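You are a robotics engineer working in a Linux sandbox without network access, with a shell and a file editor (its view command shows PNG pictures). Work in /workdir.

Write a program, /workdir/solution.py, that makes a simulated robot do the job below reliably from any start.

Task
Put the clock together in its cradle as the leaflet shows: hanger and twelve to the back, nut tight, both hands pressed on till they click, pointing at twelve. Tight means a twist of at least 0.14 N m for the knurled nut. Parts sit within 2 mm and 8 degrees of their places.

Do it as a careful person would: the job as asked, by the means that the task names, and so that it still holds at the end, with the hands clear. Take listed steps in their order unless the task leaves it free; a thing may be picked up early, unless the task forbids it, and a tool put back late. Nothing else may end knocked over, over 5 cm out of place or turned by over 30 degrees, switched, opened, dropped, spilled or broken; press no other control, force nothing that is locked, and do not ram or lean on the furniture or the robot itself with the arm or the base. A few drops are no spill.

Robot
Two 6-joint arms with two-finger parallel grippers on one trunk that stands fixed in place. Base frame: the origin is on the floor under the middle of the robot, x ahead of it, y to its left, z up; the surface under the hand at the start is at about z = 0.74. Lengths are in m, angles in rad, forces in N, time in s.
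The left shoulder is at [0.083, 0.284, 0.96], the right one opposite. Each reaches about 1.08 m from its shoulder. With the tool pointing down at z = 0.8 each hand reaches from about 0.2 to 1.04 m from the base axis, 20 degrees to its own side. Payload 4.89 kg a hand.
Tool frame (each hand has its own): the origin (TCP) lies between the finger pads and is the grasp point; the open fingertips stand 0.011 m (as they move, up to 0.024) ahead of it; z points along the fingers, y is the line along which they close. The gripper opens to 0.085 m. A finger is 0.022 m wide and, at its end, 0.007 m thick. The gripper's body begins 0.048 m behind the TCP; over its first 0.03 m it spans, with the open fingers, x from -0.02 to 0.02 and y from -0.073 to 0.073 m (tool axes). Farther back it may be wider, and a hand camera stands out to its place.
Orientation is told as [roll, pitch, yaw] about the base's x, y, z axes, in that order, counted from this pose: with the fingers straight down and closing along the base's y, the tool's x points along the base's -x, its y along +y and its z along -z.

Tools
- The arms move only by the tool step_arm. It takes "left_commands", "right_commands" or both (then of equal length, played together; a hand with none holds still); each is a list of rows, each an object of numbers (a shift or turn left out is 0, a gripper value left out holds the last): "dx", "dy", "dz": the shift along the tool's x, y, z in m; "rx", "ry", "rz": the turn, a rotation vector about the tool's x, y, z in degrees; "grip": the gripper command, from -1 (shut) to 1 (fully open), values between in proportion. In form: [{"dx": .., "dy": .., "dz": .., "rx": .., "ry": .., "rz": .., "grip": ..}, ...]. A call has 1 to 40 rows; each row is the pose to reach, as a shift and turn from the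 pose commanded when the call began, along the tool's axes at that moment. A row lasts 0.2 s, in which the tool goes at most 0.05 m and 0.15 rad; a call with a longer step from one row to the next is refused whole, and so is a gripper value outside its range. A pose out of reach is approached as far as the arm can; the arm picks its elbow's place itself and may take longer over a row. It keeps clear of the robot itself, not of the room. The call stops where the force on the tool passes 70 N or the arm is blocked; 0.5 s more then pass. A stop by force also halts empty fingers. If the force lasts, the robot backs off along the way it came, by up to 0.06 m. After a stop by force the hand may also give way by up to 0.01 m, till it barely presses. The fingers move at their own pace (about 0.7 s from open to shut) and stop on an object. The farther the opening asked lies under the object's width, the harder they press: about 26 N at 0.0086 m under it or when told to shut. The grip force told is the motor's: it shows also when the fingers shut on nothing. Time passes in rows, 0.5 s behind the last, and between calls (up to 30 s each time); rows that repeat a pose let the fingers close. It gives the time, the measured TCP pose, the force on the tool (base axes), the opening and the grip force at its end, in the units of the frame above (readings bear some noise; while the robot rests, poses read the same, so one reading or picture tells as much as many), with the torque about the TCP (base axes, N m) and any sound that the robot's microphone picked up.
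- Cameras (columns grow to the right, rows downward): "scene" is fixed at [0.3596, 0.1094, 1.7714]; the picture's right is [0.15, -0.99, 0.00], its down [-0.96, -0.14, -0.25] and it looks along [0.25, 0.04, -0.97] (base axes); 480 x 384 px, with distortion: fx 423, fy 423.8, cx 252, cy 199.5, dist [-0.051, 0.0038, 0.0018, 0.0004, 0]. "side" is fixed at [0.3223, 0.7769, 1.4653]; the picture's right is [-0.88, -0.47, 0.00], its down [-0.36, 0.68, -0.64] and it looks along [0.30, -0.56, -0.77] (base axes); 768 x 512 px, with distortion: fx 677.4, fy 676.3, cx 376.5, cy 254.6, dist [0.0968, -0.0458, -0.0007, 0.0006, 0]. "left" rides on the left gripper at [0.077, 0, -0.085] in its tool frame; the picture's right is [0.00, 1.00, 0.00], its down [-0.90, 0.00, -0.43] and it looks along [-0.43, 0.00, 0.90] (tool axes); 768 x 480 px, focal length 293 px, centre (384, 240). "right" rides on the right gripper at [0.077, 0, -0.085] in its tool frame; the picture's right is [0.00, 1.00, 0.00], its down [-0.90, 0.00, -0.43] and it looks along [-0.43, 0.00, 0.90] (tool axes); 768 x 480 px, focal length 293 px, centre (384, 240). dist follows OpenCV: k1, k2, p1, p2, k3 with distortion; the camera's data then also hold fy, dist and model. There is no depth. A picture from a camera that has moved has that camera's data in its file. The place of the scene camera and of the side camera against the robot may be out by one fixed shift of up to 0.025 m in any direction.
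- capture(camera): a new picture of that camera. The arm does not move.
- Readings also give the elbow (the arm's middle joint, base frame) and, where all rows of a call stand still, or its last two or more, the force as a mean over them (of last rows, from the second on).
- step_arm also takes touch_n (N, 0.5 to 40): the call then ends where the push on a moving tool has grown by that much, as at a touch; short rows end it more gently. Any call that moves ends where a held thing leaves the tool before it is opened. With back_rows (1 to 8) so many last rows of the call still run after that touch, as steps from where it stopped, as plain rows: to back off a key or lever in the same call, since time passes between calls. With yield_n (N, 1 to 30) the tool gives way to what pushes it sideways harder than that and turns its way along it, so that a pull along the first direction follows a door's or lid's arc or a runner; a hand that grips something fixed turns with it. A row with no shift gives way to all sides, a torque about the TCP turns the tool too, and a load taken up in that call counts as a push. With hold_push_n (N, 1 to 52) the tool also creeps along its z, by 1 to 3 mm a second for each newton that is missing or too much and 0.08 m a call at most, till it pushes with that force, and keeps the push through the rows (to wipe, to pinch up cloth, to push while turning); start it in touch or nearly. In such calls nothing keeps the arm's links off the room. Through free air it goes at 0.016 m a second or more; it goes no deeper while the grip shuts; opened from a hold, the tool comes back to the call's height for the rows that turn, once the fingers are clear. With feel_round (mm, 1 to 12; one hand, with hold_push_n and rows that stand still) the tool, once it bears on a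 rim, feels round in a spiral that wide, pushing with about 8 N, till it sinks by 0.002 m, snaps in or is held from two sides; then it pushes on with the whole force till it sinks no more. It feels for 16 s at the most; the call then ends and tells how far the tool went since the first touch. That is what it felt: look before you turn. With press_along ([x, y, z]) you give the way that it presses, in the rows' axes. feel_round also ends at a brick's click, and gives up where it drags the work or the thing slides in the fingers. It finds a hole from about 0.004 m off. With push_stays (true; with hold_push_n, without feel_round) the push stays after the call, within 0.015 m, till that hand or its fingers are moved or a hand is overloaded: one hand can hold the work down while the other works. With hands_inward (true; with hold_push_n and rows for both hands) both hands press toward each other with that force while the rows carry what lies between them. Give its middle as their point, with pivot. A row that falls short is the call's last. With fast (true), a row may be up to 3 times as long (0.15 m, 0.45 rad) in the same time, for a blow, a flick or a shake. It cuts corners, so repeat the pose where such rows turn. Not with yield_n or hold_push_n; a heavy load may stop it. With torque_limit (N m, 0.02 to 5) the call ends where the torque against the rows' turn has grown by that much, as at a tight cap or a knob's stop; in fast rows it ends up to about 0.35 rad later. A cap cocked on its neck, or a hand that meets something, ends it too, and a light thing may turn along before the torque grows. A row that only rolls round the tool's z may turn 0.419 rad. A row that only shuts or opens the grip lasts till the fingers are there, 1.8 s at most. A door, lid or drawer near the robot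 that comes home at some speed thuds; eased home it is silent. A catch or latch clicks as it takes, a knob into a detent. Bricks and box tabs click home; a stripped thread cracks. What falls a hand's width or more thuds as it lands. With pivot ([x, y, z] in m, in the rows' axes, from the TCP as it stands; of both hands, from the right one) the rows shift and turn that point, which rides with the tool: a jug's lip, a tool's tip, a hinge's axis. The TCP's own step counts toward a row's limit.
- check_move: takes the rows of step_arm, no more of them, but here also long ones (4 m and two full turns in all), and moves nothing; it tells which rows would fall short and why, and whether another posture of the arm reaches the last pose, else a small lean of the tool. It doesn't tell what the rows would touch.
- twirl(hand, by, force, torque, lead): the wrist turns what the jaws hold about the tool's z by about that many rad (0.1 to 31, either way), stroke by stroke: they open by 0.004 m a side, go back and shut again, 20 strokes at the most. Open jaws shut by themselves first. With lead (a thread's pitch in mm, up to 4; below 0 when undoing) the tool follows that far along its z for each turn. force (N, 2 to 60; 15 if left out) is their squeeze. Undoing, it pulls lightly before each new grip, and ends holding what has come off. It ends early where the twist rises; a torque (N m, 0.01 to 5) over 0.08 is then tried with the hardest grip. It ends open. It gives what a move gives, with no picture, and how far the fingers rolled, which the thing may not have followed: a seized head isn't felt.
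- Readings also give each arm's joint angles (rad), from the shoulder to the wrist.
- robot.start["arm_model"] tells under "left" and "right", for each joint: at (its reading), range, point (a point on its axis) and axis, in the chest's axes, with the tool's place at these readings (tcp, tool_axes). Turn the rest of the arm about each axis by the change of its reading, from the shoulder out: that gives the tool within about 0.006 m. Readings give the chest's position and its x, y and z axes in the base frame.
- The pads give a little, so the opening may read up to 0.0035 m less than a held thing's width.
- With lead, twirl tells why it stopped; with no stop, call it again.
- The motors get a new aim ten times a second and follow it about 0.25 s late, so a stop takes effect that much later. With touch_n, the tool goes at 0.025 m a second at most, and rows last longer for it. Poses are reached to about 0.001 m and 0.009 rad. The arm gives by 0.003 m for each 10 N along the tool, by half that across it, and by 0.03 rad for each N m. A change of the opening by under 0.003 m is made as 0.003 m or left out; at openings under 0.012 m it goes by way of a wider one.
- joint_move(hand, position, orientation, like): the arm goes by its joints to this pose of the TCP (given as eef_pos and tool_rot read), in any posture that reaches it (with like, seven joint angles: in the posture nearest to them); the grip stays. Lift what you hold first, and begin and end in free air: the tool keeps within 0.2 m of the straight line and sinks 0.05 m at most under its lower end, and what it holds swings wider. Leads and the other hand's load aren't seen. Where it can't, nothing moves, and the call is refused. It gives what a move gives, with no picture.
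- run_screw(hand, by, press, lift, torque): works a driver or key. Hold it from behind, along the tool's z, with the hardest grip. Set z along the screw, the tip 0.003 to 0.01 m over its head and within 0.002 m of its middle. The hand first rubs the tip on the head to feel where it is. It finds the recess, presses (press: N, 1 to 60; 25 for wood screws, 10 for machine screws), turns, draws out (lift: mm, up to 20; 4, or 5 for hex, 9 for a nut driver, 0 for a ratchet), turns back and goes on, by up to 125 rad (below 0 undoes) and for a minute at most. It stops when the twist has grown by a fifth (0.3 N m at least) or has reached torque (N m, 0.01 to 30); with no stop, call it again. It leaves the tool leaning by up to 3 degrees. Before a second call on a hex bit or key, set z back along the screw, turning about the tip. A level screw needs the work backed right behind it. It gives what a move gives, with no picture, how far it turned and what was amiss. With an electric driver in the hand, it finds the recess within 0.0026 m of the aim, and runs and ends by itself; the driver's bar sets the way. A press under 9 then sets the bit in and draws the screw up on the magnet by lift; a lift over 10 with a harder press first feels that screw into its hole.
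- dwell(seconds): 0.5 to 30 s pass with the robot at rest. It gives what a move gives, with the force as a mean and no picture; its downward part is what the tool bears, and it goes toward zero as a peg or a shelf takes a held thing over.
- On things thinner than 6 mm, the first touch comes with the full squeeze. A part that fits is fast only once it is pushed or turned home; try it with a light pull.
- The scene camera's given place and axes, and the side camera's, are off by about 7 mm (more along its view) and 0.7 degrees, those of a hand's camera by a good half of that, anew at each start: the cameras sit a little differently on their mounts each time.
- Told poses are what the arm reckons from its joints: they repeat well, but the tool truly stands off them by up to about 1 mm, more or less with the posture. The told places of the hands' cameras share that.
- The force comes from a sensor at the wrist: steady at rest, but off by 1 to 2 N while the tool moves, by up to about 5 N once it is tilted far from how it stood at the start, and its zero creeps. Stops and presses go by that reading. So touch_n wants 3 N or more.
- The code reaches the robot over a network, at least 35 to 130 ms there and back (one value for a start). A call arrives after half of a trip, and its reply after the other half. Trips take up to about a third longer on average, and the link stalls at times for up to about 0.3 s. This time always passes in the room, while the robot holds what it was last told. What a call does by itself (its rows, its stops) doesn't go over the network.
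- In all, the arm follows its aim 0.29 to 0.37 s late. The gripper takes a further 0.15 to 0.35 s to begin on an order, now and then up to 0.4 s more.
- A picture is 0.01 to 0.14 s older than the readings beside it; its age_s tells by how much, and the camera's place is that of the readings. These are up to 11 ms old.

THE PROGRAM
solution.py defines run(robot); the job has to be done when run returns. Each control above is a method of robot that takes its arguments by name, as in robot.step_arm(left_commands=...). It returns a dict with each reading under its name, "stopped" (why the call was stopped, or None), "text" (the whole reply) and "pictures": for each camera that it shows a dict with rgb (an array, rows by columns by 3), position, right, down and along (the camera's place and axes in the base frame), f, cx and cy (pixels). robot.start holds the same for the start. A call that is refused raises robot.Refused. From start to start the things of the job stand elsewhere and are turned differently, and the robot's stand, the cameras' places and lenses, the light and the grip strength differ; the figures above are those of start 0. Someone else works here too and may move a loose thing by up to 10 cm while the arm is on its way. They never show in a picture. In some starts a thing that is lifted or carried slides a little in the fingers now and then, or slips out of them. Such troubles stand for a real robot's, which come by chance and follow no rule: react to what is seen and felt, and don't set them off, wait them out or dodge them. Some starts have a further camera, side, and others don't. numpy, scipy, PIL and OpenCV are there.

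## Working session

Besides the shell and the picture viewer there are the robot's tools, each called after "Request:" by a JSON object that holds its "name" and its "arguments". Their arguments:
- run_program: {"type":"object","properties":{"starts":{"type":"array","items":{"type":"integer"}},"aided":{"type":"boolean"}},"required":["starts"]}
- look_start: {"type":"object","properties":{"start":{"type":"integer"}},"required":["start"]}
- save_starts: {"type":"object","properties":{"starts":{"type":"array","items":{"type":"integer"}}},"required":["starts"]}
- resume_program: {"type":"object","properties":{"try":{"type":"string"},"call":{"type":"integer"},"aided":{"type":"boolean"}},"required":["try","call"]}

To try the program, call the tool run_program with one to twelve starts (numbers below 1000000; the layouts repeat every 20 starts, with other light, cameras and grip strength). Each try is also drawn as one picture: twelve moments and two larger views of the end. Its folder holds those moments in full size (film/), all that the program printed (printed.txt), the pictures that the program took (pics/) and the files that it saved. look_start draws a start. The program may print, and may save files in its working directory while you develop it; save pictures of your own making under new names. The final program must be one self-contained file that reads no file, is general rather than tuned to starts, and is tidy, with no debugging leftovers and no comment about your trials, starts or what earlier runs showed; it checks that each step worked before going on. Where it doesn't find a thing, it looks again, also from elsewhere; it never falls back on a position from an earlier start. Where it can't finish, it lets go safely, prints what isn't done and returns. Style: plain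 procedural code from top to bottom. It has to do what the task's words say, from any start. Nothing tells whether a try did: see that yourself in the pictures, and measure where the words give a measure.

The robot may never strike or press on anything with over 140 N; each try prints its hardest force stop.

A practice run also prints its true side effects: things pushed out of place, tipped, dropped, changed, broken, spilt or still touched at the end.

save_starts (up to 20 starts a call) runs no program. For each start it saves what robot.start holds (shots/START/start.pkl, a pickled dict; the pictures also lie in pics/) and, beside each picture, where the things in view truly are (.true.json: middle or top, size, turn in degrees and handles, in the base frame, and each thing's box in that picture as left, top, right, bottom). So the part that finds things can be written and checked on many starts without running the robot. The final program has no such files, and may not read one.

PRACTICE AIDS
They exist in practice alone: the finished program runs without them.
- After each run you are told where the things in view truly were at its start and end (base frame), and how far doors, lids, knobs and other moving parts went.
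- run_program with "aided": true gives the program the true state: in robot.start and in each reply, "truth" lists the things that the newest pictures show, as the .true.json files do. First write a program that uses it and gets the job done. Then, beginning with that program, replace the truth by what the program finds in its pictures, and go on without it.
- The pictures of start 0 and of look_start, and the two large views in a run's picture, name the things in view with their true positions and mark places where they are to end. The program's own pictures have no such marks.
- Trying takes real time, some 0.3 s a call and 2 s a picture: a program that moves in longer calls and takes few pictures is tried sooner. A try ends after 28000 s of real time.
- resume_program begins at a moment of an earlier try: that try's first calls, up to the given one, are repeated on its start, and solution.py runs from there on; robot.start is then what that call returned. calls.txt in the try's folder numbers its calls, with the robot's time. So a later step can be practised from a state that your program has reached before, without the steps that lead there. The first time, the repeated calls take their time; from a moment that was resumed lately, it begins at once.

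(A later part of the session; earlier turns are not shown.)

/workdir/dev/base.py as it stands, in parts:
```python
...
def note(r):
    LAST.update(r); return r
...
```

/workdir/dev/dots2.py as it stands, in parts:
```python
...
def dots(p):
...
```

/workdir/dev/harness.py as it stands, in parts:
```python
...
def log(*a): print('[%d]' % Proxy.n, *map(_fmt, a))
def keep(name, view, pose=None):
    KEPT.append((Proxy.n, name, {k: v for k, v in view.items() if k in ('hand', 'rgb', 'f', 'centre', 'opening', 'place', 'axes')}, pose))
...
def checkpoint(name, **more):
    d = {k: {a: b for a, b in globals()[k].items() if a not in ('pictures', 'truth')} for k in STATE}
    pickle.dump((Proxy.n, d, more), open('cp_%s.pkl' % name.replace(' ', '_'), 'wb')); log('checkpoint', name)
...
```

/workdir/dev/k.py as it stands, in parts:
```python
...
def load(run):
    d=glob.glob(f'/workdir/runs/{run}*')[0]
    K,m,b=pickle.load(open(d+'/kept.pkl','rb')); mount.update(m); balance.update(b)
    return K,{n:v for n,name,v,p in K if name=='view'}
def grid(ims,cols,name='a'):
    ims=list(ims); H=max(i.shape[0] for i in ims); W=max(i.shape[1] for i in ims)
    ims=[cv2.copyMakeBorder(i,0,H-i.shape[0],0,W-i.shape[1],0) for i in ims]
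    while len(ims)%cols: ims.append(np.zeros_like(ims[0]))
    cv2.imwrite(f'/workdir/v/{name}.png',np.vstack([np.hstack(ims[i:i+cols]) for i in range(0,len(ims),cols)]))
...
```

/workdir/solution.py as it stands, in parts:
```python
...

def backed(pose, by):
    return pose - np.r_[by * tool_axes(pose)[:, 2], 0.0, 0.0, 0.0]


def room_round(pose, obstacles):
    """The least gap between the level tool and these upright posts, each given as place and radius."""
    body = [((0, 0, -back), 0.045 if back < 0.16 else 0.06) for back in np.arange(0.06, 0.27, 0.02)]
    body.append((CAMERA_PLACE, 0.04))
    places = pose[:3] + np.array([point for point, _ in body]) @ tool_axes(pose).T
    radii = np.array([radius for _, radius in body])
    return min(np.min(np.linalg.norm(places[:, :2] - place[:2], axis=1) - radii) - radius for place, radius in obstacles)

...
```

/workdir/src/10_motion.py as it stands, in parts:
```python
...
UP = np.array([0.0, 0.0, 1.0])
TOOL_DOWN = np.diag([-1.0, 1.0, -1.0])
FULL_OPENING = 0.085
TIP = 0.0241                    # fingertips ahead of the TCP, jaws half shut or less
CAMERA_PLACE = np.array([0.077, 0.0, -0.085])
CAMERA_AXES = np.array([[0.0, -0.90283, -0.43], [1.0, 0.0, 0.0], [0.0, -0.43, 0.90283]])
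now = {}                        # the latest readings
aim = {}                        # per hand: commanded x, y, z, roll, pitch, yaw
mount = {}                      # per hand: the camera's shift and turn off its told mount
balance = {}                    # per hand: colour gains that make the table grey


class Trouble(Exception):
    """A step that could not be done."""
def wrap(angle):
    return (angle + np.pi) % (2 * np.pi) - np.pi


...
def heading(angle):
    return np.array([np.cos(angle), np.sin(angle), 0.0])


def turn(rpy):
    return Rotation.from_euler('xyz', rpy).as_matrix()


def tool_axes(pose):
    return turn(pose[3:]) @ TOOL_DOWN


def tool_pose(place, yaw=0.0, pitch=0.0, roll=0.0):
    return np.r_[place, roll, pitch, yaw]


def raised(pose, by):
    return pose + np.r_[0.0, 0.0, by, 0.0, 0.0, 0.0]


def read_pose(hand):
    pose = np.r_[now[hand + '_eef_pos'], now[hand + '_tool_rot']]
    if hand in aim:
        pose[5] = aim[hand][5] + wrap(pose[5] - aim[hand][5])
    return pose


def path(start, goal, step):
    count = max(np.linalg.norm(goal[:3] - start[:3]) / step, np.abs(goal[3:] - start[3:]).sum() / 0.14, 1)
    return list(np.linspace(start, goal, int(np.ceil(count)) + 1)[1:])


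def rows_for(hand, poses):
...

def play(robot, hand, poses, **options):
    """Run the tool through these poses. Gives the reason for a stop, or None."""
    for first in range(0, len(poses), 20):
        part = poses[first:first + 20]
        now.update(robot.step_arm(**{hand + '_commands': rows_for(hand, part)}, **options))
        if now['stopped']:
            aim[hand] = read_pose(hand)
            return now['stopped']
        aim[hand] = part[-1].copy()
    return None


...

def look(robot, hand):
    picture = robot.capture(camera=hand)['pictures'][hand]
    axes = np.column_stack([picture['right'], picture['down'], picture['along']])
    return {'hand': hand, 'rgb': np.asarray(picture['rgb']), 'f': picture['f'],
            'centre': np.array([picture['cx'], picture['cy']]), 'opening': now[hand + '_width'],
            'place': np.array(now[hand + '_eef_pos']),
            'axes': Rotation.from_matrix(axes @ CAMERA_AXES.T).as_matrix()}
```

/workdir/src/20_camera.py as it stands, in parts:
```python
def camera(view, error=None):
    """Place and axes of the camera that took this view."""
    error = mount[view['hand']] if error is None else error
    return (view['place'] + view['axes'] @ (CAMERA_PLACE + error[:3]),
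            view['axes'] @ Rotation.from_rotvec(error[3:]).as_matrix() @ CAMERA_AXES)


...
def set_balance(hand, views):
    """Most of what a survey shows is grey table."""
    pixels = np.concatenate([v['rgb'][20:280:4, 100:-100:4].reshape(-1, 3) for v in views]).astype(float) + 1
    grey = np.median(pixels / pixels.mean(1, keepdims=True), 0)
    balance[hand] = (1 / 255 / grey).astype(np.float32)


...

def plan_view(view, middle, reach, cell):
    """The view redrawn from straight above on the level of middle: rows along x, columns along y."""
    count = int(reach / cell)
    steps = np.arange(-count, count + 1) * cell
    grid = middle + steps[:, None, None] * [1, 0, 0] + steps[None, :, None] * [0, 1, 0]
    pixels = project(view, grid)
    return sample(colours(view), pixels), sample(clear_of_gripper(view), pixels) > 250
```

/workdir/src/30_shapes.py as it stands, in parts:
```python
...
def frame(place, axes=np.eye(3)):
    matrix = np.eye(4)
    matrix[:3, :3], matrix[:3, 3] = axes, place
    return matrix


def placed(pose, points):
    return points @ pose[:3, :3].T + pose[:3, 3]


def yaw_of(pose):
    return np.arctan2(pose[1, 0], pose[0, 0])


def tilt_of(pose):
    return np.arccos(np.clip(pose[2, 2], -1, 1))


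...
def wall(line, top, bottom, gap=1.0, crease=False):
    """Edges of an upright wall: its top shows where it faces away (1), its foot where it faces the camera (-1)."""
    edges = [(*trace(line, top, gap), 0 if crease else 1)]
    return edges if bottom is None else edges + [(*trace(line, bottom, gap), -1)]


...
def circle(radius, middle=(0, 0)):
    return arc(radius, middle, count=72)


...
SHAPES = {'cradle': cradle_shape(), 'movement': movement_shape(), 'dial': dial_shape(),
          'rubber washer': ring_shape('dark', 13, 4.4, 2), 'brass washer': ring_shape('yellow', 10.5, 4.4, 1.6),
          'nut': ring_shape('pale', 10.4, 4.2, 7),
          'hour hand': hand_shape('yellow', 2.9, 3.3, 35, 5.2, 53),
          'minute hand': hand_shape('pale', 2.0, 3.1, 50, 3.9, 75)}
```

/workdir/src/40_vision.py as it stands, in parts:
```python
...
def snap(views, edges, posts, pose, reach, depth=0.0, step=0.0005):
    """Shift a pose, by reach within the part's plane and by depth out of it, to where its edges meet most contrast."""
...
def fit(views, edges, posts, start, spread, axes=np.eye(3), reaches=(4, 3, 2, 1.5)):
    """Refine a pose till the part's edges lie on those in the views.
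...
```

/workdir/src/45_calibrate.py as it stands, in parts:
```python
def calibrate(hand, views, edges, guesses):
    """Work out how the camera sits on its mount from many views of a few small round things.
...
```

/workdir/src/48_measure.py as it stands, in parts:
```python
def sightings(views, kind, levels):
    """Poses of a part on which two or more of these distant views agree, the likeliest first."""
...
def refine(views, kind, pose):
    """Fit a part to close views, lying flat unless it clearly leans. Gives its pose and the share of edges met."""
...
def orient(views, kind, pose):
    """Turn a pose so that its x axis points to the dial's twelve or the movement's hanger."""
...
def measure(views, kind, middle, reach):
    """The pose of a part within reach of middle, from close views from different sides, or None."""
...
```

```bash
cd /workdir; python3 - <<'E'
import re
p='src/10_motion.py'; s=open(p).read()
a=s.index('def play(')
s=s[:a]+'''def note(reply):
    now.clear()
    now.update(reply)
    sounds.append(str(reply.get('heard')))


def play(robot, hand, poses, **options):
    """Run the tool through these poses. Gives the reason for a stop, or None."""
    for first in range(0, len(poses), 20):
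        part = poses[first:first + 20]
        note(robot.step_arm(**{hand + '_commands': rows_for(hand, part)}, **options))
        if now['stopped']:
            aim[hand] = read_pose(hand)
            return now['stopped']
        aim[hand] = part[-1].copy()
    return None


def move(robot, hand, *goals, step=0.04):
    """Move through free air by way of these poses and come to rest. Gives whether the last was reached."""
    for route in (goals, goals[-1:]):
        poses = [aim[hand]]
        for goal in route:
            poses += path(poses[-1], goal, step)
        stop = play(robot, hand, poses[1:] + [poses[-1]] * 2)
        if stop:
            raise Trouble(f'the {hand} arm stopped: {stop}')
        miss = read_pose(hand) - aim[hand]
        if np.linalg.norm(miss[:3]) < 0.0015 and np.abs(miss[3:]).max() < 0.02:
            aim[hand] += 0.4 * miss
            return True
        log('miss', hand, miss * 1000)
        aim[hand] += miss
    return False


def go(robot, hand, *goals, step=0.04):
    if not move(robot, hand, *goals, step=step):
        raise Trouble(f'a pose is out of the {hand} arm\\'s reach')


def travel(robot, hand, goal, height=TRAVEL_HEIGHT):
    """Go up, across and down to a pose. Gives whether it was reached."""
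    if np.linalg.norm(goal[:2] - aim[hand][:2]) < 0.003:
        return move(robot, hand, goal)
    return move(robot, hand, *(raised(pose, max(0, height - pose[2])) for pose in (aim[hand], goal)), goal)


def park(robot, hand):
    if np.linalg.norm(aim[hand][:3] - PARKING[hand][:3]) > 0.03:
        travel(robot, hand, PARKING[hand], 1.0)


def approach(robot, hand, goal, touch=4.0, step=0.004):
    """Go straight toward a pose till something is felt. Gives whether something was."""
    return play(robot, hand, path(aim[hand], goal, step) + [goal], touch_n=touch) is not None


def push(robot, hand, force, **options):
    """Bear down along the fingers with this force."""
    play(robot, hand, [aim[hand]] * 10, hold_push_n=force, **options)
    aim[hand] = backed(read_pose(hand), -GIVE * force)


def set_jaws(robot, hand, opening):
    command = float(np.clip(2 * opening / FULL_OPENING - 1, -1, 1))
    note(robot.step_arm(**{hand + '_commands': [{'grip': command}]}))


'''+s[s.index('def look('):]
s=s.replace('''CAMERA_PLACE =''','''GIVE = 0.00055                  # how far the arm's aim lies beyond the tool for each N of a push
TRAVEL_HEIGHT = 0.92
BASES = {'left': np.array([0.06, 0.42]), 'right': np.array([0.06, -0.42])}
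PARKING = {'left': np.array([0.4, 0.66, 1.06, 0, 0, 0]), 'right': np.array([0.4, -0.6, 1.06, 0, 0, 0])}
CAMERA_PLACE =''',1)
s=s.replace('''aim = {}  ''','''sounds = []                     # what the microphone has picked up
aim = {}  ''',1)
s=s.replace('''make the table grey
''','''make the table grey
world = {}                      # per part: its pose when last seen
carried = {}                    # per hand that holds a part: the part's name and the pose in which it was taken
''',1)
s=s.replace('''def read_pose(''','''def backed(pose, by):
    return pose - np.r_[by * tool_axes(pose)[:, 2], 0.0, 0.0, 0.0]


def bearing(hand, place):
    """Direction and distance of a place from the arm's base."""
    out = place[:2] - BASES[hand]
    return np.arctan2(out[1], out[0]), np.linalg.norm(out)


def read_pose(''',1)
open(p,'w').write(s)
p='src/20_camera.py'; s=open(p).read()
s=s[:s.index('\n\ndef plan_view')]
open(p,'w').write(s)
E
tail -5 src/20_camera.py
cat > src/50_find.py <<'E'


SURVEY_SPOTS = ((0.46, -0.2), (0.46, -0.45), (0.62, -0.45), (0.62, -0.2), (0.62, 0.05), (0.56, 0.27), (0.46, 0.05))
SURVEY_HEIGHT = 1.05
LOW, HIGH = 0.752, 0.824        # levels of things on the table or board, and on the cradle or dial
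LEVELS = {'cradle': 0.804, 'dial': 0.821, 'nut': 0.751}     # where top faces lie at first, if not at 0.757
CALIBRATION_VIEWS = [((0, 0, 0.12), 0, 0), ((0.03, 0.06, 0.13), 60, 0), ((0, 0, 0.045), 120, 0),
                     ((0, 0, 0.075), 80, 28), ((0, 0, 0.075), 80, -28), ((0, 0, 0.075), 0, -28),
                     ((0, 0, 0.075), 0, 28), ((0, 0, 0.045), 0, 0), ((0.03, -0.06, 0.13), -60, 0),
                     ((0, 0, 0.045), -110, 0)]      # the target in the tool's axes, yaw, pitch


def survey(robot, offset=0.0):
    """Views of the whole table from high up."""
    park(robot, 'left')
    views = []
    for x, y in SURVEY_SPOTS:
        travel(robot, 'right', tool_pose([x + offset, y - offset, SURVEY_HEIGHT], 8 * offset), SURVEY_HEIGHT)
        views.append(look(robot, 'right'))
    return views


def unclaimed(kind, pose):
    """Whether no other part is known to lie at this pose."""
    return all(np.linalg.norm(pose[:2, 3] - other[:2, 3]) > (0.052 if name == 'movement' else 0.014)
               or abs(pose[2, 3] - other[2, 3]) > 0.02 or other[2, 3] > 0.79
               for name, other in world.items() if name != kind)


def find_parts(robot):
    """Note roughly where the parts lie."""
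    views = survey(robot)
    set_balance('right', views)
    for kind in SHAPES:
        poses = [pose for pose in sightings(views, kind, [LEVELS.get(kind, 0.757)]) if unclaimed(kind, pose)]
        if poses:
            world[kind] = poses[0]
        log(kind, world.get(kind))


def places_to_look(robot, kind):
    """Where a part may be: where it was last seen, then wherever new surveys show its like."""
    if kind in world:
        yield world[kind][:3, 3]
    for offset in (0.05, -0.05):
        poses = sightings(survey(robot, offset), kind, {LEVELS.get(kind, 0.757), 0.745, HIGH})
        places = []
        for pose in poses:
            if unclaimed(kind, pose) and all(np.linalg.norm(pose[:2, 3] - place[:2]) > 0.05 for place in places):
                places.append(pose[:3, 3])
        yield from places[:3]


def nearer_hand(kind, place):
    """The right arm does the work, except on the dial's rest and where only the left one gets."""
    far = bearing('right', place)[1] > max(0.86, bearing('left', place)[1])
    return 'left' if kind == 'dial' or (kind == 'movement' and far) else 'right'


def views_from_above(robot, hand, place, height=0.11, swings=(1.0, -1.0)):
    """Views of a place from several sides, with the fingertips higher than anything they could meet."""
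    park(robot, 'left' if hand == 'right' else 'right')
    views = []
    for yaw in sorted(swings, reverse=bool(aim[hand][5] > 0)):
        travel(robot, hand, tool_pose(np.r_[place[:2], max(place[2] + height, 0.885)], yaw))
        views.append(look(robot, hand))
    return views


def locate(robot, kind, hand=None, swings=(1.0, -1.0)):
    """Find a part and measure its pose from close by. Gives the views that show it."""
    for place in places_to_look(robot, kind):
        for _ in range(3):
            views = views_from_above(robot, hand or nearer_hand(kind, place), place, swings=swings)
            poses = (measure(views, kind, np.r_[place[:2], level], 0.125) for level in (place[2], LOW, HIGH))
            pose = next((pose for pose in poses if pose is not None and unclaimed(kind, pose)), None)
            log('locate', kind, pose)
            if pose is None:
                break
            if np.linalg.norm(pose[:2, 3] - place[:2]) < 0.025:
                world[kind] = pose
                return views
            place = pose[:3, 3]
    world.pop(kind, None)
    raise Trouble(f'the {kind} was not found')


def calibrate_camera(robot, hand, kind):
    """Measure the mount of a hand's camera on the rubber washer or on the dial's dots."""
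    for _ in range(3):
        mount[hand] = np.zeros(6)
        locate(robot, kind, hand, swings=(0.0,))
        views = []
        for target, yaw, pitch in CALIBRATION_VIEWS:
            pose = tool_pose(world[kind][:3, 3], np.radians(yaw), np.radians(pitch))
            pose[:3] -= tool_axes(pose) @ target
            move(robot, hand, pose)
            views.append(look(robot, hand))
        if kind == 'dial':
            edges, middles = wall(circle(2.7), 0, None, 0.5, True), [0.08 * heading(np.pi / 6 * h) for h in range(1, 12, 2)]
        else:
            edges, middles = SHAPES[kind]['edges'], [np.zeros(3)]
        if calibrate(hand, views, edges, placed(world[kind], np.array(middles))):
            return
    raise Trouble(f'the {hand} camera could not be calibrated')
E
cat > src/60_handle.py <<'E'


PIN_TOP = 0.030                 # above the movement's top face, like the seats
SEATS = {'rubber washer': 0.002, 'dial': 0.008, 'brass washer': 0.0096, 'nut': 0.0166,
         'hour hand': 0.0237, 'minute hand': 0.0305}
STAND_OFF = {'nut': 0.0055, 'hour hand': 0.0013, 'minute hand': 0.0013}     # above the seat, till fastened
GRIPS = {'movement': (0.008, -0.003), 'rubber washer': (0.026, 0.0055), 'brass washer': (0.021, 0.005),
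         'nut': (0.021, 0.006), 'hour hand': (0.0144, 0.006), 'minute hand': (0.0144, 0.0053),
         'dial': (0.006, 0.0)}                          # width, and depth of the fingertips under the top face
BULK = {'cradle': (0.05, 0.07), 'dial': (0.05, 0.11), 'rest': (0.05, 0.07)}  # the gripper's span and berth beside these
HANDS = ('hour hand', 'minute hand')


def seat_of(kind):
    if kind == 'movement':
        return world['cradle'] @ frame(0.0145 * UP)
    yaw = yaw_of(world['dial' if kind in HANDS else 'movement'])
    return frame(world['movement'][:3, 3] + SEATS[kind] * UP, turn([0, 0, yaw]))


def tool_frame(hand):
    return frame(np.array(now[hand + '_eef_pos']), tool_axes(read_pose(hand)))


def pose_of(tool, near_yaw):
    roll, pitch, yaw = Rotation.from_matrix(tool[:3, :3] @ TOOL_DOWN).as_euler('xyz')
    return tool_pose(tool[:3, 3], near_yaw + wrap(yaw - near_yaw), pitch, roll)


def lean_of(axis):
    """The shortest turn that takes the upright to this axis."""
    return Rotation.align_vectors([axis], [UP])[0].as_matrix()


def holding(hand, kind):
    width = GRIPS[kind][0]
    return 0.7 * width < now[hand + '_width'] < width + 0.0025


def grip_yaw(hand, kind, avoid):
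    """The tool's yaw for taking a part: across a hand's blade, square to a lean, else where the fingers have room."""
    part = world[kind]
    ahead = bearing(hand, part[:3, 3])[0]
    if kind in HANDS:
        yaw = ahead + wrap(yaw_of(part) - ahead)
        return yaw if abs(yaw - ahead) < 2.6 else yaw - np.pi * np.sign(yaw - ahead)
    if tilt_of(part) > 0.15:
        return wrap(2 * np.arctan2(part[1, 2], part[0, 2])) / 2
    spin = wrap(yaw_of(world['cradle']) - yaw_of(part)) if kind == 'movement' else 0.0

    def merit(yaw):
        room = 0.01
        for name, other in world.items():
            span, berth = BULK.get(name, (0.022, 0.025))
            for side in (-1, 1) if name != kind else ():
                room = min(room, np.linalg.norm((part[:3, 3] + side * span * heading(yaw + np.pi / 2) - other[:3, 3])[:2]) - berth)
        strain = max(abs(yaw - ahead / 2), abs(yaw + spin - bearing(hand, world['cradle'][:3, 3])[0] / 2))
        return room - 0.002 * strain - max(0, strain - 2.1) - 0.05 * sum(np.cos(yaw - bad) ** 2 for bad in avoid)

    return max(np.radians(np.arange(-130, 131, 5)), key=merit)


def support_of(view, kind, pose):
    """The share of a part's edges that a view shows at this pose."""
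    shape = SHAPES[kind]
    return fit([view], shape['edges'], shape.get('posts', []), pose, [0.0005] * 3 + [0.005] * 3, reaches=(2, 1.5))[1]


def pick(robot, kind):
    """Take a part from above. Gives the hand that holds it, and the part's pose in that tool's frame."""
    width, depth = GRIPS[kind]
    avoid = []
    for _ in range(4):
        views = locate(robot, kind)
        hand = views[0]['hand']
        if kind == 'movement':
            locate(robot, 'cradle', hand)
        set_jaws(robot, hand, width + 0.013)
        yaw = grip_yaw(hand, kind, avoid)

        def above(gap):
            axis = world[kind][:3, 2]
            return pose_of(frame(world[kind][:3, 3] + (TIP + gap) * axis, lean_of(axis) @ turn([0, 0, yaw]) @ TOOL_DOWN), yaw)

        travel(robot, hand, above(0.11))
        if not approach(robot, hand, above(0.04 if kind == 'movement' else 0.015), step=0.01):
            view = look(robot, hand)
            pose = refine(views + [view], kind, world[kind])[0]
            log('low look', pose, support_of(view, kind, pose), 'yaw', np.degrees(yaw))
            keep(kind, view, pose)
            if support_of(view, kind, pose) > 0.35:
                world[kind] = pose
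                touched = approach(robot, hand, above(-depth))
                short = (read_pose(hand) - above(-depth))[:3] @ pose[:3, 2]
                view = look(robot, hand)
                log('at depth', touched, (read_pose(hand) - above(-depth)) * 1000, support_of(view, kind, pose))
                keep(kind, view, pose)
                if short > max(0.0025, depth - SHAPES[kind]['height'] + 0.001):
                    avoid.append(yaw)
                elif support_of(view, kind, pose) > 0.25:
                    set_jaws(robot, hand, 0.0)
                    if holding(hand, kind):
                        return hand, lift(robot, hand, kind)
                    set_jaws(robot, hand, width + 0.013)
        else:
            avoid.append(yaw)
        move(robot, hand, backed(aim[hand], 0.06))
    raise Trouble(f'the {kind} could not be gripped')


def lift(robot, hand, kind):
    carried[hand] = kind, aim[hand].copy()
    held = np.linalg.inv(tool_frame(hand)) @ world[kind]
    go(robot, hand, raised(aim[hand], 0.02), step=0.01)
    return in_hand(robot, hand, kind, held)


def in_hand(robot, hand, kind, held):
    """Look at the held part, which may have slid. Gives its pose in the tool's frame."""
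    if not holding(hand, kind):
        raise Trouble(f'the {kind} has slipped out')
    view, shape = look(robot, hand), SHAPES[kind]
    tool = frame(view['place'], view['axes'])
    edges, posts = shape['edges'] + shape.get('hanger', []), shape.get('posts', [])
    if kind == 'rubber washer':
        unsquashed = [np.abs(placed(held, points)[:, 1]) < 0.0055 for points, _, _ in edges]
        edges = [(points[chosen], normals[chosen], side) for (points, normals, side), chosen in zip(edges, unsquashed)]
    spin = 1e-5 if shape.get('round') else 0.1
    pose = snap([view], edges, posts, tool @ held, 0.003)
    pose, support = fit([view], edges, posts, pose, [0.002, 0.001, 0.0003, 0.01, 0.03, spin], tool[:3, :3])
    log('in hand', kind, (np.linalg.inv(tool) @ pose)[:3, 3] * 1000, 'was', held[:3, 3] * 1000, pose, 'support', support)
    keep(kind + ' in hand', view, pose)
    return np.linalg.inv(tool) @ pose


def pose_to_seat(hand, kind, held):
    """The tool's pose that puts the held part on its seat. A slight tilt in the fingers is taken for none."""
    seat = seat_of(kind)
    axes = TOOL_DOWN @ held[:3, :3]
    lean = lean_of(axes[:, 2])
    spin = np.eye(3) if SHAPES[kind].get('round') else lean.T @ axes
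    axes = TOOL_DOWN @ (lean if axes[2, 2] < np.cos(0.07) else np.eye(3)) @ spin
    return pose_of(seat @ np.linalg.inv(frame(held[:3, 3], axes)), bearing(hand, seat[:3, 3])[0])


def set_down(robot, hand, kind, held):
    """Lower the held part into the cradle or down the shaft, as far as it goes without fastening."""
    shape = SHAPES[kind]
    hover = 0.025 if kind == 'movement' else PIN_TOP - SEATS[kind] + shape['height'] + 0.01
    for _ in range(3):
        travel(robot, hand, raised(pose_to_seat(hand, kind, held), hover))
        held = in_hand(robot, hand, kind, held)
        overhang = TIP - held[2, 3] - shape['height']
        goal = raised(pose_to_seat(hand, kind, held), STAND_OFF.get(kind, max(0.0, overhang)))
        go(robot, hand, raised(goal, hover - 0.006 - max(0.0, overhang)), step=0.01)
        approach(robot, hand, raised(goal, -0.002))
        log('lowered', (read_pose(hand) - goal) * 1000)
        for aid in ({'yield_n': 1.0}, {'feel_round': 2.5}):
            if holding(hand, kind) and read_pose(hand)[2] > goal[2] + 0.0012:
                push(robot, hand, 7.0, **aid)
                log('pushed', aid, (read_pose(hand) - goal) * 1000)
        if holding(hand, kind) and read_pose(hand)[2] < goal[2] + 0.0018:
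            return
        go(robot, hand, raised(aim[hand], hover), step=0.01)
        held = in_hand(robot, hand, kind, held)
    raise Trouble(f'the {kind} does not go down to its seat')


def release(robot, hand):
    kind, _ = carried.pop(hand)
    set_jaws(robot, hand, GRIPS[kind][0] + 0.013)
    move(robot, hand, backed(aim[hand], 0.045), step=0.015)
E
cat > src/70_dial.py <<'E'


PINCH_RADIUS = 0.08             # of the TCP from the dial's middle
LEVEL_POSTURE = [0.5, 0.2, 0.0, 1.9, 0.53, -1.57]       # tool level, wrist above it
DOWN_POSTURE = [0.13, 0.09, 0.0, 1.71, 1.8, 1.57, 0.13]
SWAP_PLACE = [0.58, -0.1, 1.16]                         # free air in which the wrist can turn over


def level_pose(dial, way, skew, side):
    """The level tool heading this way, with the dial's rim between its fingers."""
    place = dial[:3, 3] - 0.0027 * UP - PINCH_RADIUS * heading(way - skew)
    return tool_pose(place, way - side * np.pi / 2, 0.0, side * np.pi / 2)


def swap_pose(side):
    return tool_pose(SWAP_PLACE, 0.6 - side * np.pi / 2, 0.0, side * np.pi / 2)


def room_round(pose, obstacles):
    """The least gap between the level tool and these upright posts, each given as place and radius."""
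    body = [((0, 0, -back), 0.045 if back < 0.16 else 0.06) for back in np.arange(0.06, 0.27, 0.02)]
    body.append((CAMERA_PLACE, 0.04))
    places = pose[:3] + np.array([point for point, _ in body]) @ tool_axes(pose).T
    radii = np.array([radius for _, radius in body])
    return min(np.min(np.linalg.norm(places[:, :2] - place[:2], axis=1) - radii) - radius for place, radius in obstacles)


def ease_of(pose):
    """How far the level tool is from where the right arm cramps or comes near the trunk."""
    way = tool_axes(pose)[:, 2]
    wrist = pose[:3] - 0.242 * way
    ahead, distance = bearing('right', wrist)
    bend = wrap(np.arctan2(way[1], way[0]) - ahead)
    return min(wrist[0] - 0.25, 0.86 - distance, 0.15 * (1.25 - abs(bend - 0.13)))


def plan_pinch(start, end):
    """The roomiest way to pinch the dial's rim so that it can be taken from start to end."""
    spin = wrap(yaw_of(end) - yaw_of(start))
    cradle, rest = (end[:3, 3], 0.05), (world['rest'][:3, 3], 0.05)
    loose = [(world[kind][:3, 3], 0.0) for kind in ('brass washer', 'nut', *HANDS) if kind in world]
    plans = []
    for side in (1, -1):
        for way in np.radians(np.arange(-30, 91, 5)):
            for skew in np.radians(np.arange(-40, 41, 10)):
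                take, leave = level_pose(start, way, skew, side), level_pose(end, way + spin, skew, side)
                poses = [backed(take, 0.045), *np.linspace(take, leave, 5), backed(leave, 0.045)]
                room = min(min(room_round(pose, [cradle]) for pose in poses), min(ease_of(pose) for pose in poses),
                           min(room_round(pose, [rest] + loose) for pose in poses[-2:]))
                plans.append((min(room, 0.04) + 0.1 * room - 0.015 * abs(skew) + 0.002 * side, room, take))
    _, room, take = max(plans, key=lambda plan: plan[0])
    log('plan', take[:3] * 1000, np.degrees(take[3:]), room)
    if room < -0.01 or start[2, 3] < 0.8:
        raise Trouble('there is no room to pinch the dial')
    return take


def turn_wrist(robot, goal, posture):
    note(robot.joint_move(hand='right', position=goal[:3].tolist(), orientation=goal[3:].tolist(), like=posture))
    aim['right'] = goal.copy()
    aim['right'] = read_pose('right')


def watch_from(robot, place):
    """Put the left camera straight above a place, with its gripper out of the right one's way."""
    pose = tool_pose(place + 0.2 * UP, bearing('left', place)[0] + 1.5, 0.4445)
    pose[:3] -= tool_axes(pose) @ (CAMERA_PLACE + mount['left'][:3])
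    travel(robot, 'left', pose)


def watch_dial(robot, expected):
    """The dial's pose as the left camera sees it."""
    view, edges = look(robot, 'left'), SHAPES['dial']['edges']
    pose, support = fit([view], edges, [], snap([view], edges, [], expected, 0.006, 0.002), [0.003] * 3 + [0.05] * 3)
    log('dial seen', pose, 'expected', expected, support)
    keep('dial', view, pose)
    if support < 0.55:
        pose = measure([view], 'dial', expected[:3, 3], 0.1)
    if pose is None:
        raise Trouble('the dial is out of sight')
    return pose


def pinch_dial(robot, end):
    """Take the dial by its rim with the right tool level. Gives its pose in that tool's frame."""
    locate(robot, 'dial')
    dial = world['dial']
    world.setdefault('rest', dial)
    take = plan_pinch(dial, end)
    side = np.sign(take[3])
    watch_from(robot, dial[:3, 3])
    go(robot, 'right', tool_pose(SWAP_PLACE))
    turn_wrist(robot, swap_pose(side), LEVEL_POSTURE + [-side * 1.57])
    set_jaws(robot, 'right', 0.024)
    go(robot, 'right', raised(backed(take, 0.045), 0.17), raised(backed(take, 0.045), 0.06))
    for goal in (backed(take, 0.045), take):
        if np.linalg.norm(watch_dial(robot, dial)[:2, 3] - dial[:2, 3]) > 0.004:
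            raise Trouble('the dial has been moved')
        if approach(robot, 'right', goal, touch=5.0, step=0.005):
            raise Trouble('something is in the way of the dial\'s rim')
    set_jaws(robot, 'right', 0.0)
    if not holding('right', 'dial'):
        raise Trouble('the dial could not be gripped')
    carried['right'] = 'dial', aim['right'].copy()
    return np.linalg.inv(tool_frame('right')) @ watch_dial(robot, dial)


def carry_dial(robot):
    """The right hand takes the dial to the shaft, guided by the left camera."""
    place = world['movement'][:3, 3]
    views = views_from_above(robot, 'left', place)
    watch_from(robot, seat_of('dial')[:3, 3])
    shaft, support = refine(views + [look(robot, 'left')], 'movement', world['movement'])
    log('left movement', shaft, support)
    if support < 0.35:
        raise Trouble('the left camera does not find the shaft')
    end = frame(shaft[:3, 3] + SEATS['dial'] * UP, turn([0, 0, yaw_of(shaft) + 0.015]))
    held = pinch_dial(robot, end)
    watch_from(robot, end[:3, 3])
    go(robot, 'right', raised(aim['right'], 0.045), step=0.01)
    for _ in range(3):
        for gap in (0.042, 0.034, 0.034, 0.018, 0.018, -0.002):
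            goal = raised(pose_of(end @ np.linalg.inv(held), aim['right'][5]), gap)
            if gap > PIN_TOP:
                touched = not move(robot, 'right', goal, step=0.02)
            else:
                touched = approach(robot, 'right', goal, touch=3.5)
            if not holding('right', 'dial'):
                raise Trouble('the dial has slipped out')
            dial = watch_dial(robot, tool_frame('right') @ held)
            held = np.linalg.inv(tool_frame('right')) @ dial
            if touched:
                break
        if dial[2, 3] < end[2, 3] + 0.003:
            world['dial'] = seat_of('dial')
            release(robot, 'right')
            return turn_tool_down(robot)
        go(robot, 'right', raised(aim['right'], end[2, 3] + 0.042 - dial[2, 3]), step=0.01)
    raise Trouble('the dial does not go down to its seat')


def turn_tool_down(robot):
    park(robot, 'left')
    move(robot, 'right', raised(aim['right'], 0.99 - aim['right'][2]), swap_pose(np.sign(aim['right'][3])))
    turn_wrist(robot, tool_pose(SWAP_PLACE), DOWN_POSTURE)
E
cat > src/80_steps.py <<'E'


STEPS = ('movement', 'rubber washer', 'dial', 'brass washer', 'nut', 'hour hand', 'minute hand')
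TIGHTENING = 0.2                # N m
PRESS = 15.0                    # N


def clicked():
    return any('snap' in sound or 'click' in sound for sound in sounds)


def carry(robot, kind):
    """Take a part from wherever it lies to the cradle, and leave it there."""
    if kind == 'dial':
        return carry_dial(robot)
    hand, held = pick(robot, kind)
    sounds.clear()
    set_down(robot, hand, kind, held)
    if kind in HANDS and not clicked():
        push(robot, hand, PRESS)
    world[kind] = seat_of(kind)
    release(robot, hand)


def tighten_nut(robot):
    """Run the nut down turn by turn, setting the tool straight in between, till it resists."""
    place = seat_of('nut')[:3, 3] + (TIP - 0.0052) * UP
    set_jaws(robot, 'right', 0.032)
    travel(robot, 'right', tool_pose(place + 0.03 * UP))
    for turns in range(12):
        go(robot, 'right', tool_pose(place + (0.002 if turns == 0 else 0.0) * UP), step=0.01)
        note(robot.twirl(hand='right', by=2 * np.pi, force=15, torque=TIGHTENING, lead=1.0))
        aim['right'] = read_pose('right')
        if now['stopped']:
            break
    tight = 'torque' in str(now['stopped'])
    go(robot, 'right', raised(aim['right'], 0.04), step=0.015)
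    if not tight:
        raise Trouble('the nut does not come tight')


def press_hand(robot, kind):
    """Press on a hand's hub with the fingertips, one on each side of the pin."""
    seat = seat_of(kind)
    pose = tool_pose(seat[:3, 3] + TIP * UP, yaw_of(seat))
    set_jaws(robot, 'right', 0.007)
    travel(robot, 'right', raised(pose, 0.015))
    approach(robot, 'right', raised(pose, -0.002))
    for force in (PRESS, PRESS + 8, PRESS + 16):
        if not clicked():
            push(robot, 'right', force)
    go(robot, 'right', raised(aim['right'], 0.05), step=0.015)
    if not clicked():
        raise Trouble(f'the {kind} did not click')


def on_seat(robot, kind, rise=0.0):
    """Look whether a part sits on its seat, or this far above it, and note how it lies."""
    seat = frame(rise * UP) @ seat_of(kind)
    set_jaws(robot, 'right', 0.05)
    views = views_from_above(robot, 'right', seat[:3, 3], 0.11 if kind in ('movement', 'dial') else 0.07, (1.0, 0.0, -1.0))
    pose, support = refine(views, kind, seat)
    pose = orient(views, kind, pose)
    off = pose[:3, 3] - seat[:3, 3]
    askew = 0.0 if SHAPES[kind].get('round') else abs(wrap(yaw_of(pose) - yaw_of(seat)))
    log('on seat', kind, pose, 'off', off * 1000, 'askew', np.degrees(askew), 'support', support)
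    keep(kind, views[0], pose)
    keep(kind, views[-1], pose)
    if support < 0.2 or np.linalg.norm(off[:2]) > 0.0025 or abs(off[2]) > 0.0018 or askew > 0.1 or tilt_of(pose) > 0.1:
        return False
    world[kind] = pose
    if kind in ('nut', 'hour hand'):
        world['movement'][:2, 3] = pose[:2, 3]
    if kind == 'nut':
        world['dial'] = refine(views, 'dial', world['dial'])[0]
        log('dial', world['dial'])
    return True


def let_go(robot):
    """Put back whatever is held, and lift the empty fingers clear."""
    for hand in list(carried):
        kind, taken = carried[hand]
        set_jaws(robot, hand, 0.0)
        if holding(hand, kind):
            travel(robot, hand, raised(taken, 0.045))
            approach(robot, hand, raised(taken, -0.002))
            release(robot, hand)
        else:
            world[kind] = frame(np.r_[read_pose(hand)[:2], LOW])
            del carried[hand]
    if abs(aim['right'][3]) > 1:
        set_jaws(robot, 'right', 0.024)
        approach(robot, 'right', backed(aim['right'], 0.04), touch=8.0)
        turn_tool_down(robot)
    for hand in aim:
        move(robot, hand, raised(aim[hand], max(0.0, TRAVEL_HEIGHT - aim[hand][2])))


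def fit_part(robot, kind):
    """Bring a part, fasten it and check it. After a mishap, begin anew from what is seen."""
    for attempt in range(5):
        try:
            if not (attempt and any(on_seat(robot, kind, rise) for rise in {0.0, STAND_OFF.get(kind, 0.0)})):
                carry(robot, kind)
            if kind == 'nut':
                tighten_nut(robot)
            elif kind in HANDS and not clicked():
                press_hand(robot, kind)
            if on_seat(robot, kind):
                return
            print(f'The {kind} does not sit right.')
        except (Trouble, robot.Refused) as trouble:
            print(f'With the {kind}: {trouble}.')
            let_go(robot)
    raise Trouble(f'the {kind} could not be fitted')


def run(robot):
    note(robot.start)
    carried.clear()
    world.clear()
    for hand in BASES:
        aim.pop(hand, None)
        aim[hand], mount[hand], balance[hand] = read_pose(hand), np.zeros(6), np.full(3, 1 / 255, np.float32)
    steps = list(STEPS)
    try:
        find_parts(robot)
        calibrate_camera(robot, 'right', 'rubber washer')
        calibrate_camera(robot, 'left', 'dial')
        while steps:
            checkpoint(steps[0])
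            fit_part(robot, steps[0])
            steps.pop(0)
        print('The clock is put together.')
    except (Trouble, robot.Refused) as trouble:
        print(f'Not done: {", ".join(steps)} ({trouble}).')
    try:
        let_go(robot)
        for hand in BASES:
            park(robot, hand)
    except (Trouble, robot.Refused) as trouble:
        print(f'The arms could not be parked ({trouble}).')
E
python3 - <<'E'
p='/workdir/src/50_find.py'; s=open(p).read()
s=s.replace('''        locate(robot, kind, hand, swings=(0.0,))
''','''        if kind in world:
            set_balance(hand, views_from_above(robot, hand, world[kind][:3, 3], 0.2, (0.0,)))
        locate(robot, kind, hand, swings=(0.0,))
''') if False else s
open(p,'w').write(s)
E
```

```text
                pixels = project(view, view['place'] + corners @ view['axes'].T)
                cv2.fillConvexPoly(mask, cv2.convexHull(np.round(pixels).astype(np.int32)), 0)
        mask[:3], mask[-3:], mask[:, :3], mask[:, -3:] = 0, 0, 0, 0
        view['clear'] = mask
    return view['clear']
```

```bash
cd /workdir; cat dev/lib.py; cat > dev/t13.py <<'E'
import sys; sys.path.insert(0,'dev')
from k import *
ims=[]
for s in range(20):
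    st=pickle.load(open(f'shots/{s}/start.pkl','rb'))
    out=[]
    for h in ('left','right'):
        v={'rgb':np.asarray(st['pictures'][h]['rgb'])}
        set_balance(h,[v]); out.append(balance[h]*255)
    print(s,out,np.array(st['left_eef_pos']),np.array(st['right_eef_pos']), st['left_tool_rot'], st['right_tool_rot'])
    v=np.asarray(st['pictures']['left']['rgb']).astype('f4')*balance['left']*255
    ims.append(cv2.resize(np.clip(v,0,255).astype('u1')[:,:,::-1],None,fx=.35,fy=.35,interpolation=cv2.INTER_AREA))
grid(ims,5)
E
python3 dev/t13.py
```

```text
import glob,pickle,os
for f in sorted(glob.glob('/workdir/src/[1-4]*.py')): exec(compile(open(f).read(),f,'exec'))
DATA={int(f.split('start')[1].split('/')[0]):f for f in sorted(glob.glob('/workdir/runs/00[67]_*/data.pkl'))}
def get(s):
    d=pickle.load(open(DATA[s],'rb')); V=d['V']
    for h in ['left','right']:
        mount[h]=np.zeros(6); set_balance(h,[V['S%s%d'%(h[0],i)] for i in range(4)])
    if os.path.exists(f'/workdir/dev/mount{s}.pkl'): mount.update(pickle.load(open(f'/workdir/dev/mount{s}.pkl','rb')))
    return V,d['T'],d['C']
def u8(im): return np.clip(im[::-1,::-1,::-1]*255,0,255).astype('u1').copy()
def grid(ims,cols,name='a'):
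    ims=list(ims)
    while len(ims)%cols: ims.append(np.zeros_like(ims[0]))
    cv2.imwrite(f'/workdir/v/{name}.png',np.vstack([np.hstack(ims[i:i+cols]) for i in range(0,len(ims),cols)]))
0 [array([0.98, 1.  , 1.02], dtype=float32), array([0.98, 1.01, 1.01], dtype=float32)] [0.62 0.38 1.07] [ 0.56 -0.22  1.05] [0.0, -0.002, 0.0] [0.0, 0.0, 0.0]
1 [array([0.94, 1.  , 1.06], dtype=float32), array([0.93, 1.01, 1.08], dtype=float32)] [0.61 0.25 1.01] [ 0.53 -0.18  1.04] [0.0, 0.0, 0.0] [0.0, -0.002, 0.002]
2 [array([0.97, 1.01, 1.02], dtype=float32), array([0.97, 0.99, 1.03], dtype=float32)] [0.49 0.27 1.06] [ 0.66 -0.2   1.01] [0.0, 0.0, 0.0] [0.0, 0.0, 0.0]
3 [array([0.97, 0.99, 1.05], dtype=float32), array([0.97, 1.  , 1.04], dtype=float32)] [0.54 0.16 1.08] [ 0.54 -0.25  1.04] [0.0, -0.001, 0.0] [0.0, 0.0, 0.0]
4 [array([0.95, 1.  , 1.05], dtype=float32), array([0.91, 1.01, 1.11], dtype=float32)] [0.63 0.18 1.03] [ 0.62 -0.31  1.03] [0.0, 0.0, 0.0] [-0.002, -0.002, 0.0]
5 [array([0.98, 0.99, 1.04], dtype=float32), array([0.97, 0.99, 1.05], dtype=float32)] [0.55 0.1  1.01] [ 0.57 -0.36  1.1 ] [0.0, 0.0, 0.0] [0.0, -0.002, 0.0]
6 [array([0.98, 0.98, 1.04], dtype=float32), array([1.  , 0.98, 1.02], dtype=float32)] [0.55 0.09 1.03] [ 0.58 -0.38  1.03] [0.0, 0.0, 0.0] [-0.002, 0.0, 0.0]
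7 [array([0.94, 1.  , 1.06], dtype=float32), array([0.95, 0.99, 1.07], dtype=float32)] [0.53 0.17 1.1 ] [ 0.64 -0.3   1.07] [0.0, 0.0, 0.0] [0.0, -0.002, 0.0]
8 [array([1.01, 0.99, 0.99], dtype=float32), array([1.04, 0.98, 0.98], dtype=float32)] [0.61 0.26 1.04] [ 0.54 -0.16  1.04] [0.0, 0.0, 0.0] [0.0, 0.0, 0.0]
9 [array([0.96, 1.  , 1.05], dtype=float32), array([0.93, 1.01, 1.07], dtype=float32)] [0.56 0.07 1.1 ] [ 0.55 -0.43  1.06] [0.005, -0.003, 0.002] [0.0, 0.0, 0.0]
10 [array([0.99, 0.99, 1.02], dtype=float32), array([0.94, 0.98, 1.09], dtype=float32)] [0.56 0.06 1.06] [ 0.51 -0.4   1.01] [0.0, 0.001, 0.0] [0.0, 0.0, 0.0]
11 [array([1.  , 0.99, 1.01], dtype=float32), array([0.95, 1.  , 1.05], dtype=float32)] [0.56 0.2  1.03] [ 0.54 -0.16  1.11] [-0.002, 0.0, 0.002] [0.002, 0.0, -0.002]
12 [array([0.96, 0.99, 1.05], dtype=float32), array([0.95, 1.  , 1.06], dtype=float32)] [0.58 0.22 1.04] [ 0.53 -0.19  1.09] [0.0, 0.0, 0.0] [0.0, 0.0, 0.0]
13 [array([0.98, 1.  , 1.02], dtype=float32), array([0.97, 1.  , 1.03], dtype=float32)] [0.55 0.12 1.07] [ 0.51 -0.33  1.1 ] [0.0, 0.0, 0.0] [0.0, 0.0, 0.0]
14 [array([0.97, 1.  , 1.04], dtype=float32), array([0.97, 0.99, 1.05], dtype=float32)] [0.53 0.19 1.1 ] [ 0.61 -0.33  1.03] [0.0, 0.0, 0.0] [0.0, 0.002, 0.0]
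15 [array([0.95, 0.99, 1.07], dtype=float32), array([0.93, 0.99, 1.09], dtype=float32)] [0.61 0.21 1.04] [ 0.57 -0.3   1.09] [0.0, 0.0, 0.0] [0.0, -0.002, 0.0]
16 [array([0.95, 0.99, 1.06], dtype=float32), array([0.93, 1.  , 1.08], dtype=float32)] [0.58 0.3  1.08] [ 0.65 -0.36  1.04] [-0.001, 0.0, 0.002] [-0.003, -0.002, -0.002]
17 [array([0.98, 0.99, 1.03], dtype=float32), array([0.96, 0.99, 1.05], dtype=float32)] [0.64 0.19 1.04] [ 0.59 -0.3   1.1 ] [0.002, -0.001, -0.004] [0.0, 0.0, -0.002]
18 [array([0.97, 1.  , 1.02], dtype=float32), array([0.98, 1.  , 1.02], dtype=float32)] [0.63 0.33 1.05] [ 0.53 -0.17  1.02] [0.0, 0.0, -0.002] [0.0, 0.0, 0.0]
19 [array([0.98, 0.99, 1.03], dtype=float32), array([0.97, 0.98, 1.05], dtype=float32)] [0.58 0.23 1.09] [ 0.64 -0.3   1.1 ] [0.0, 0.0, -0.002] [0.0, 0.0, 0.0]
```

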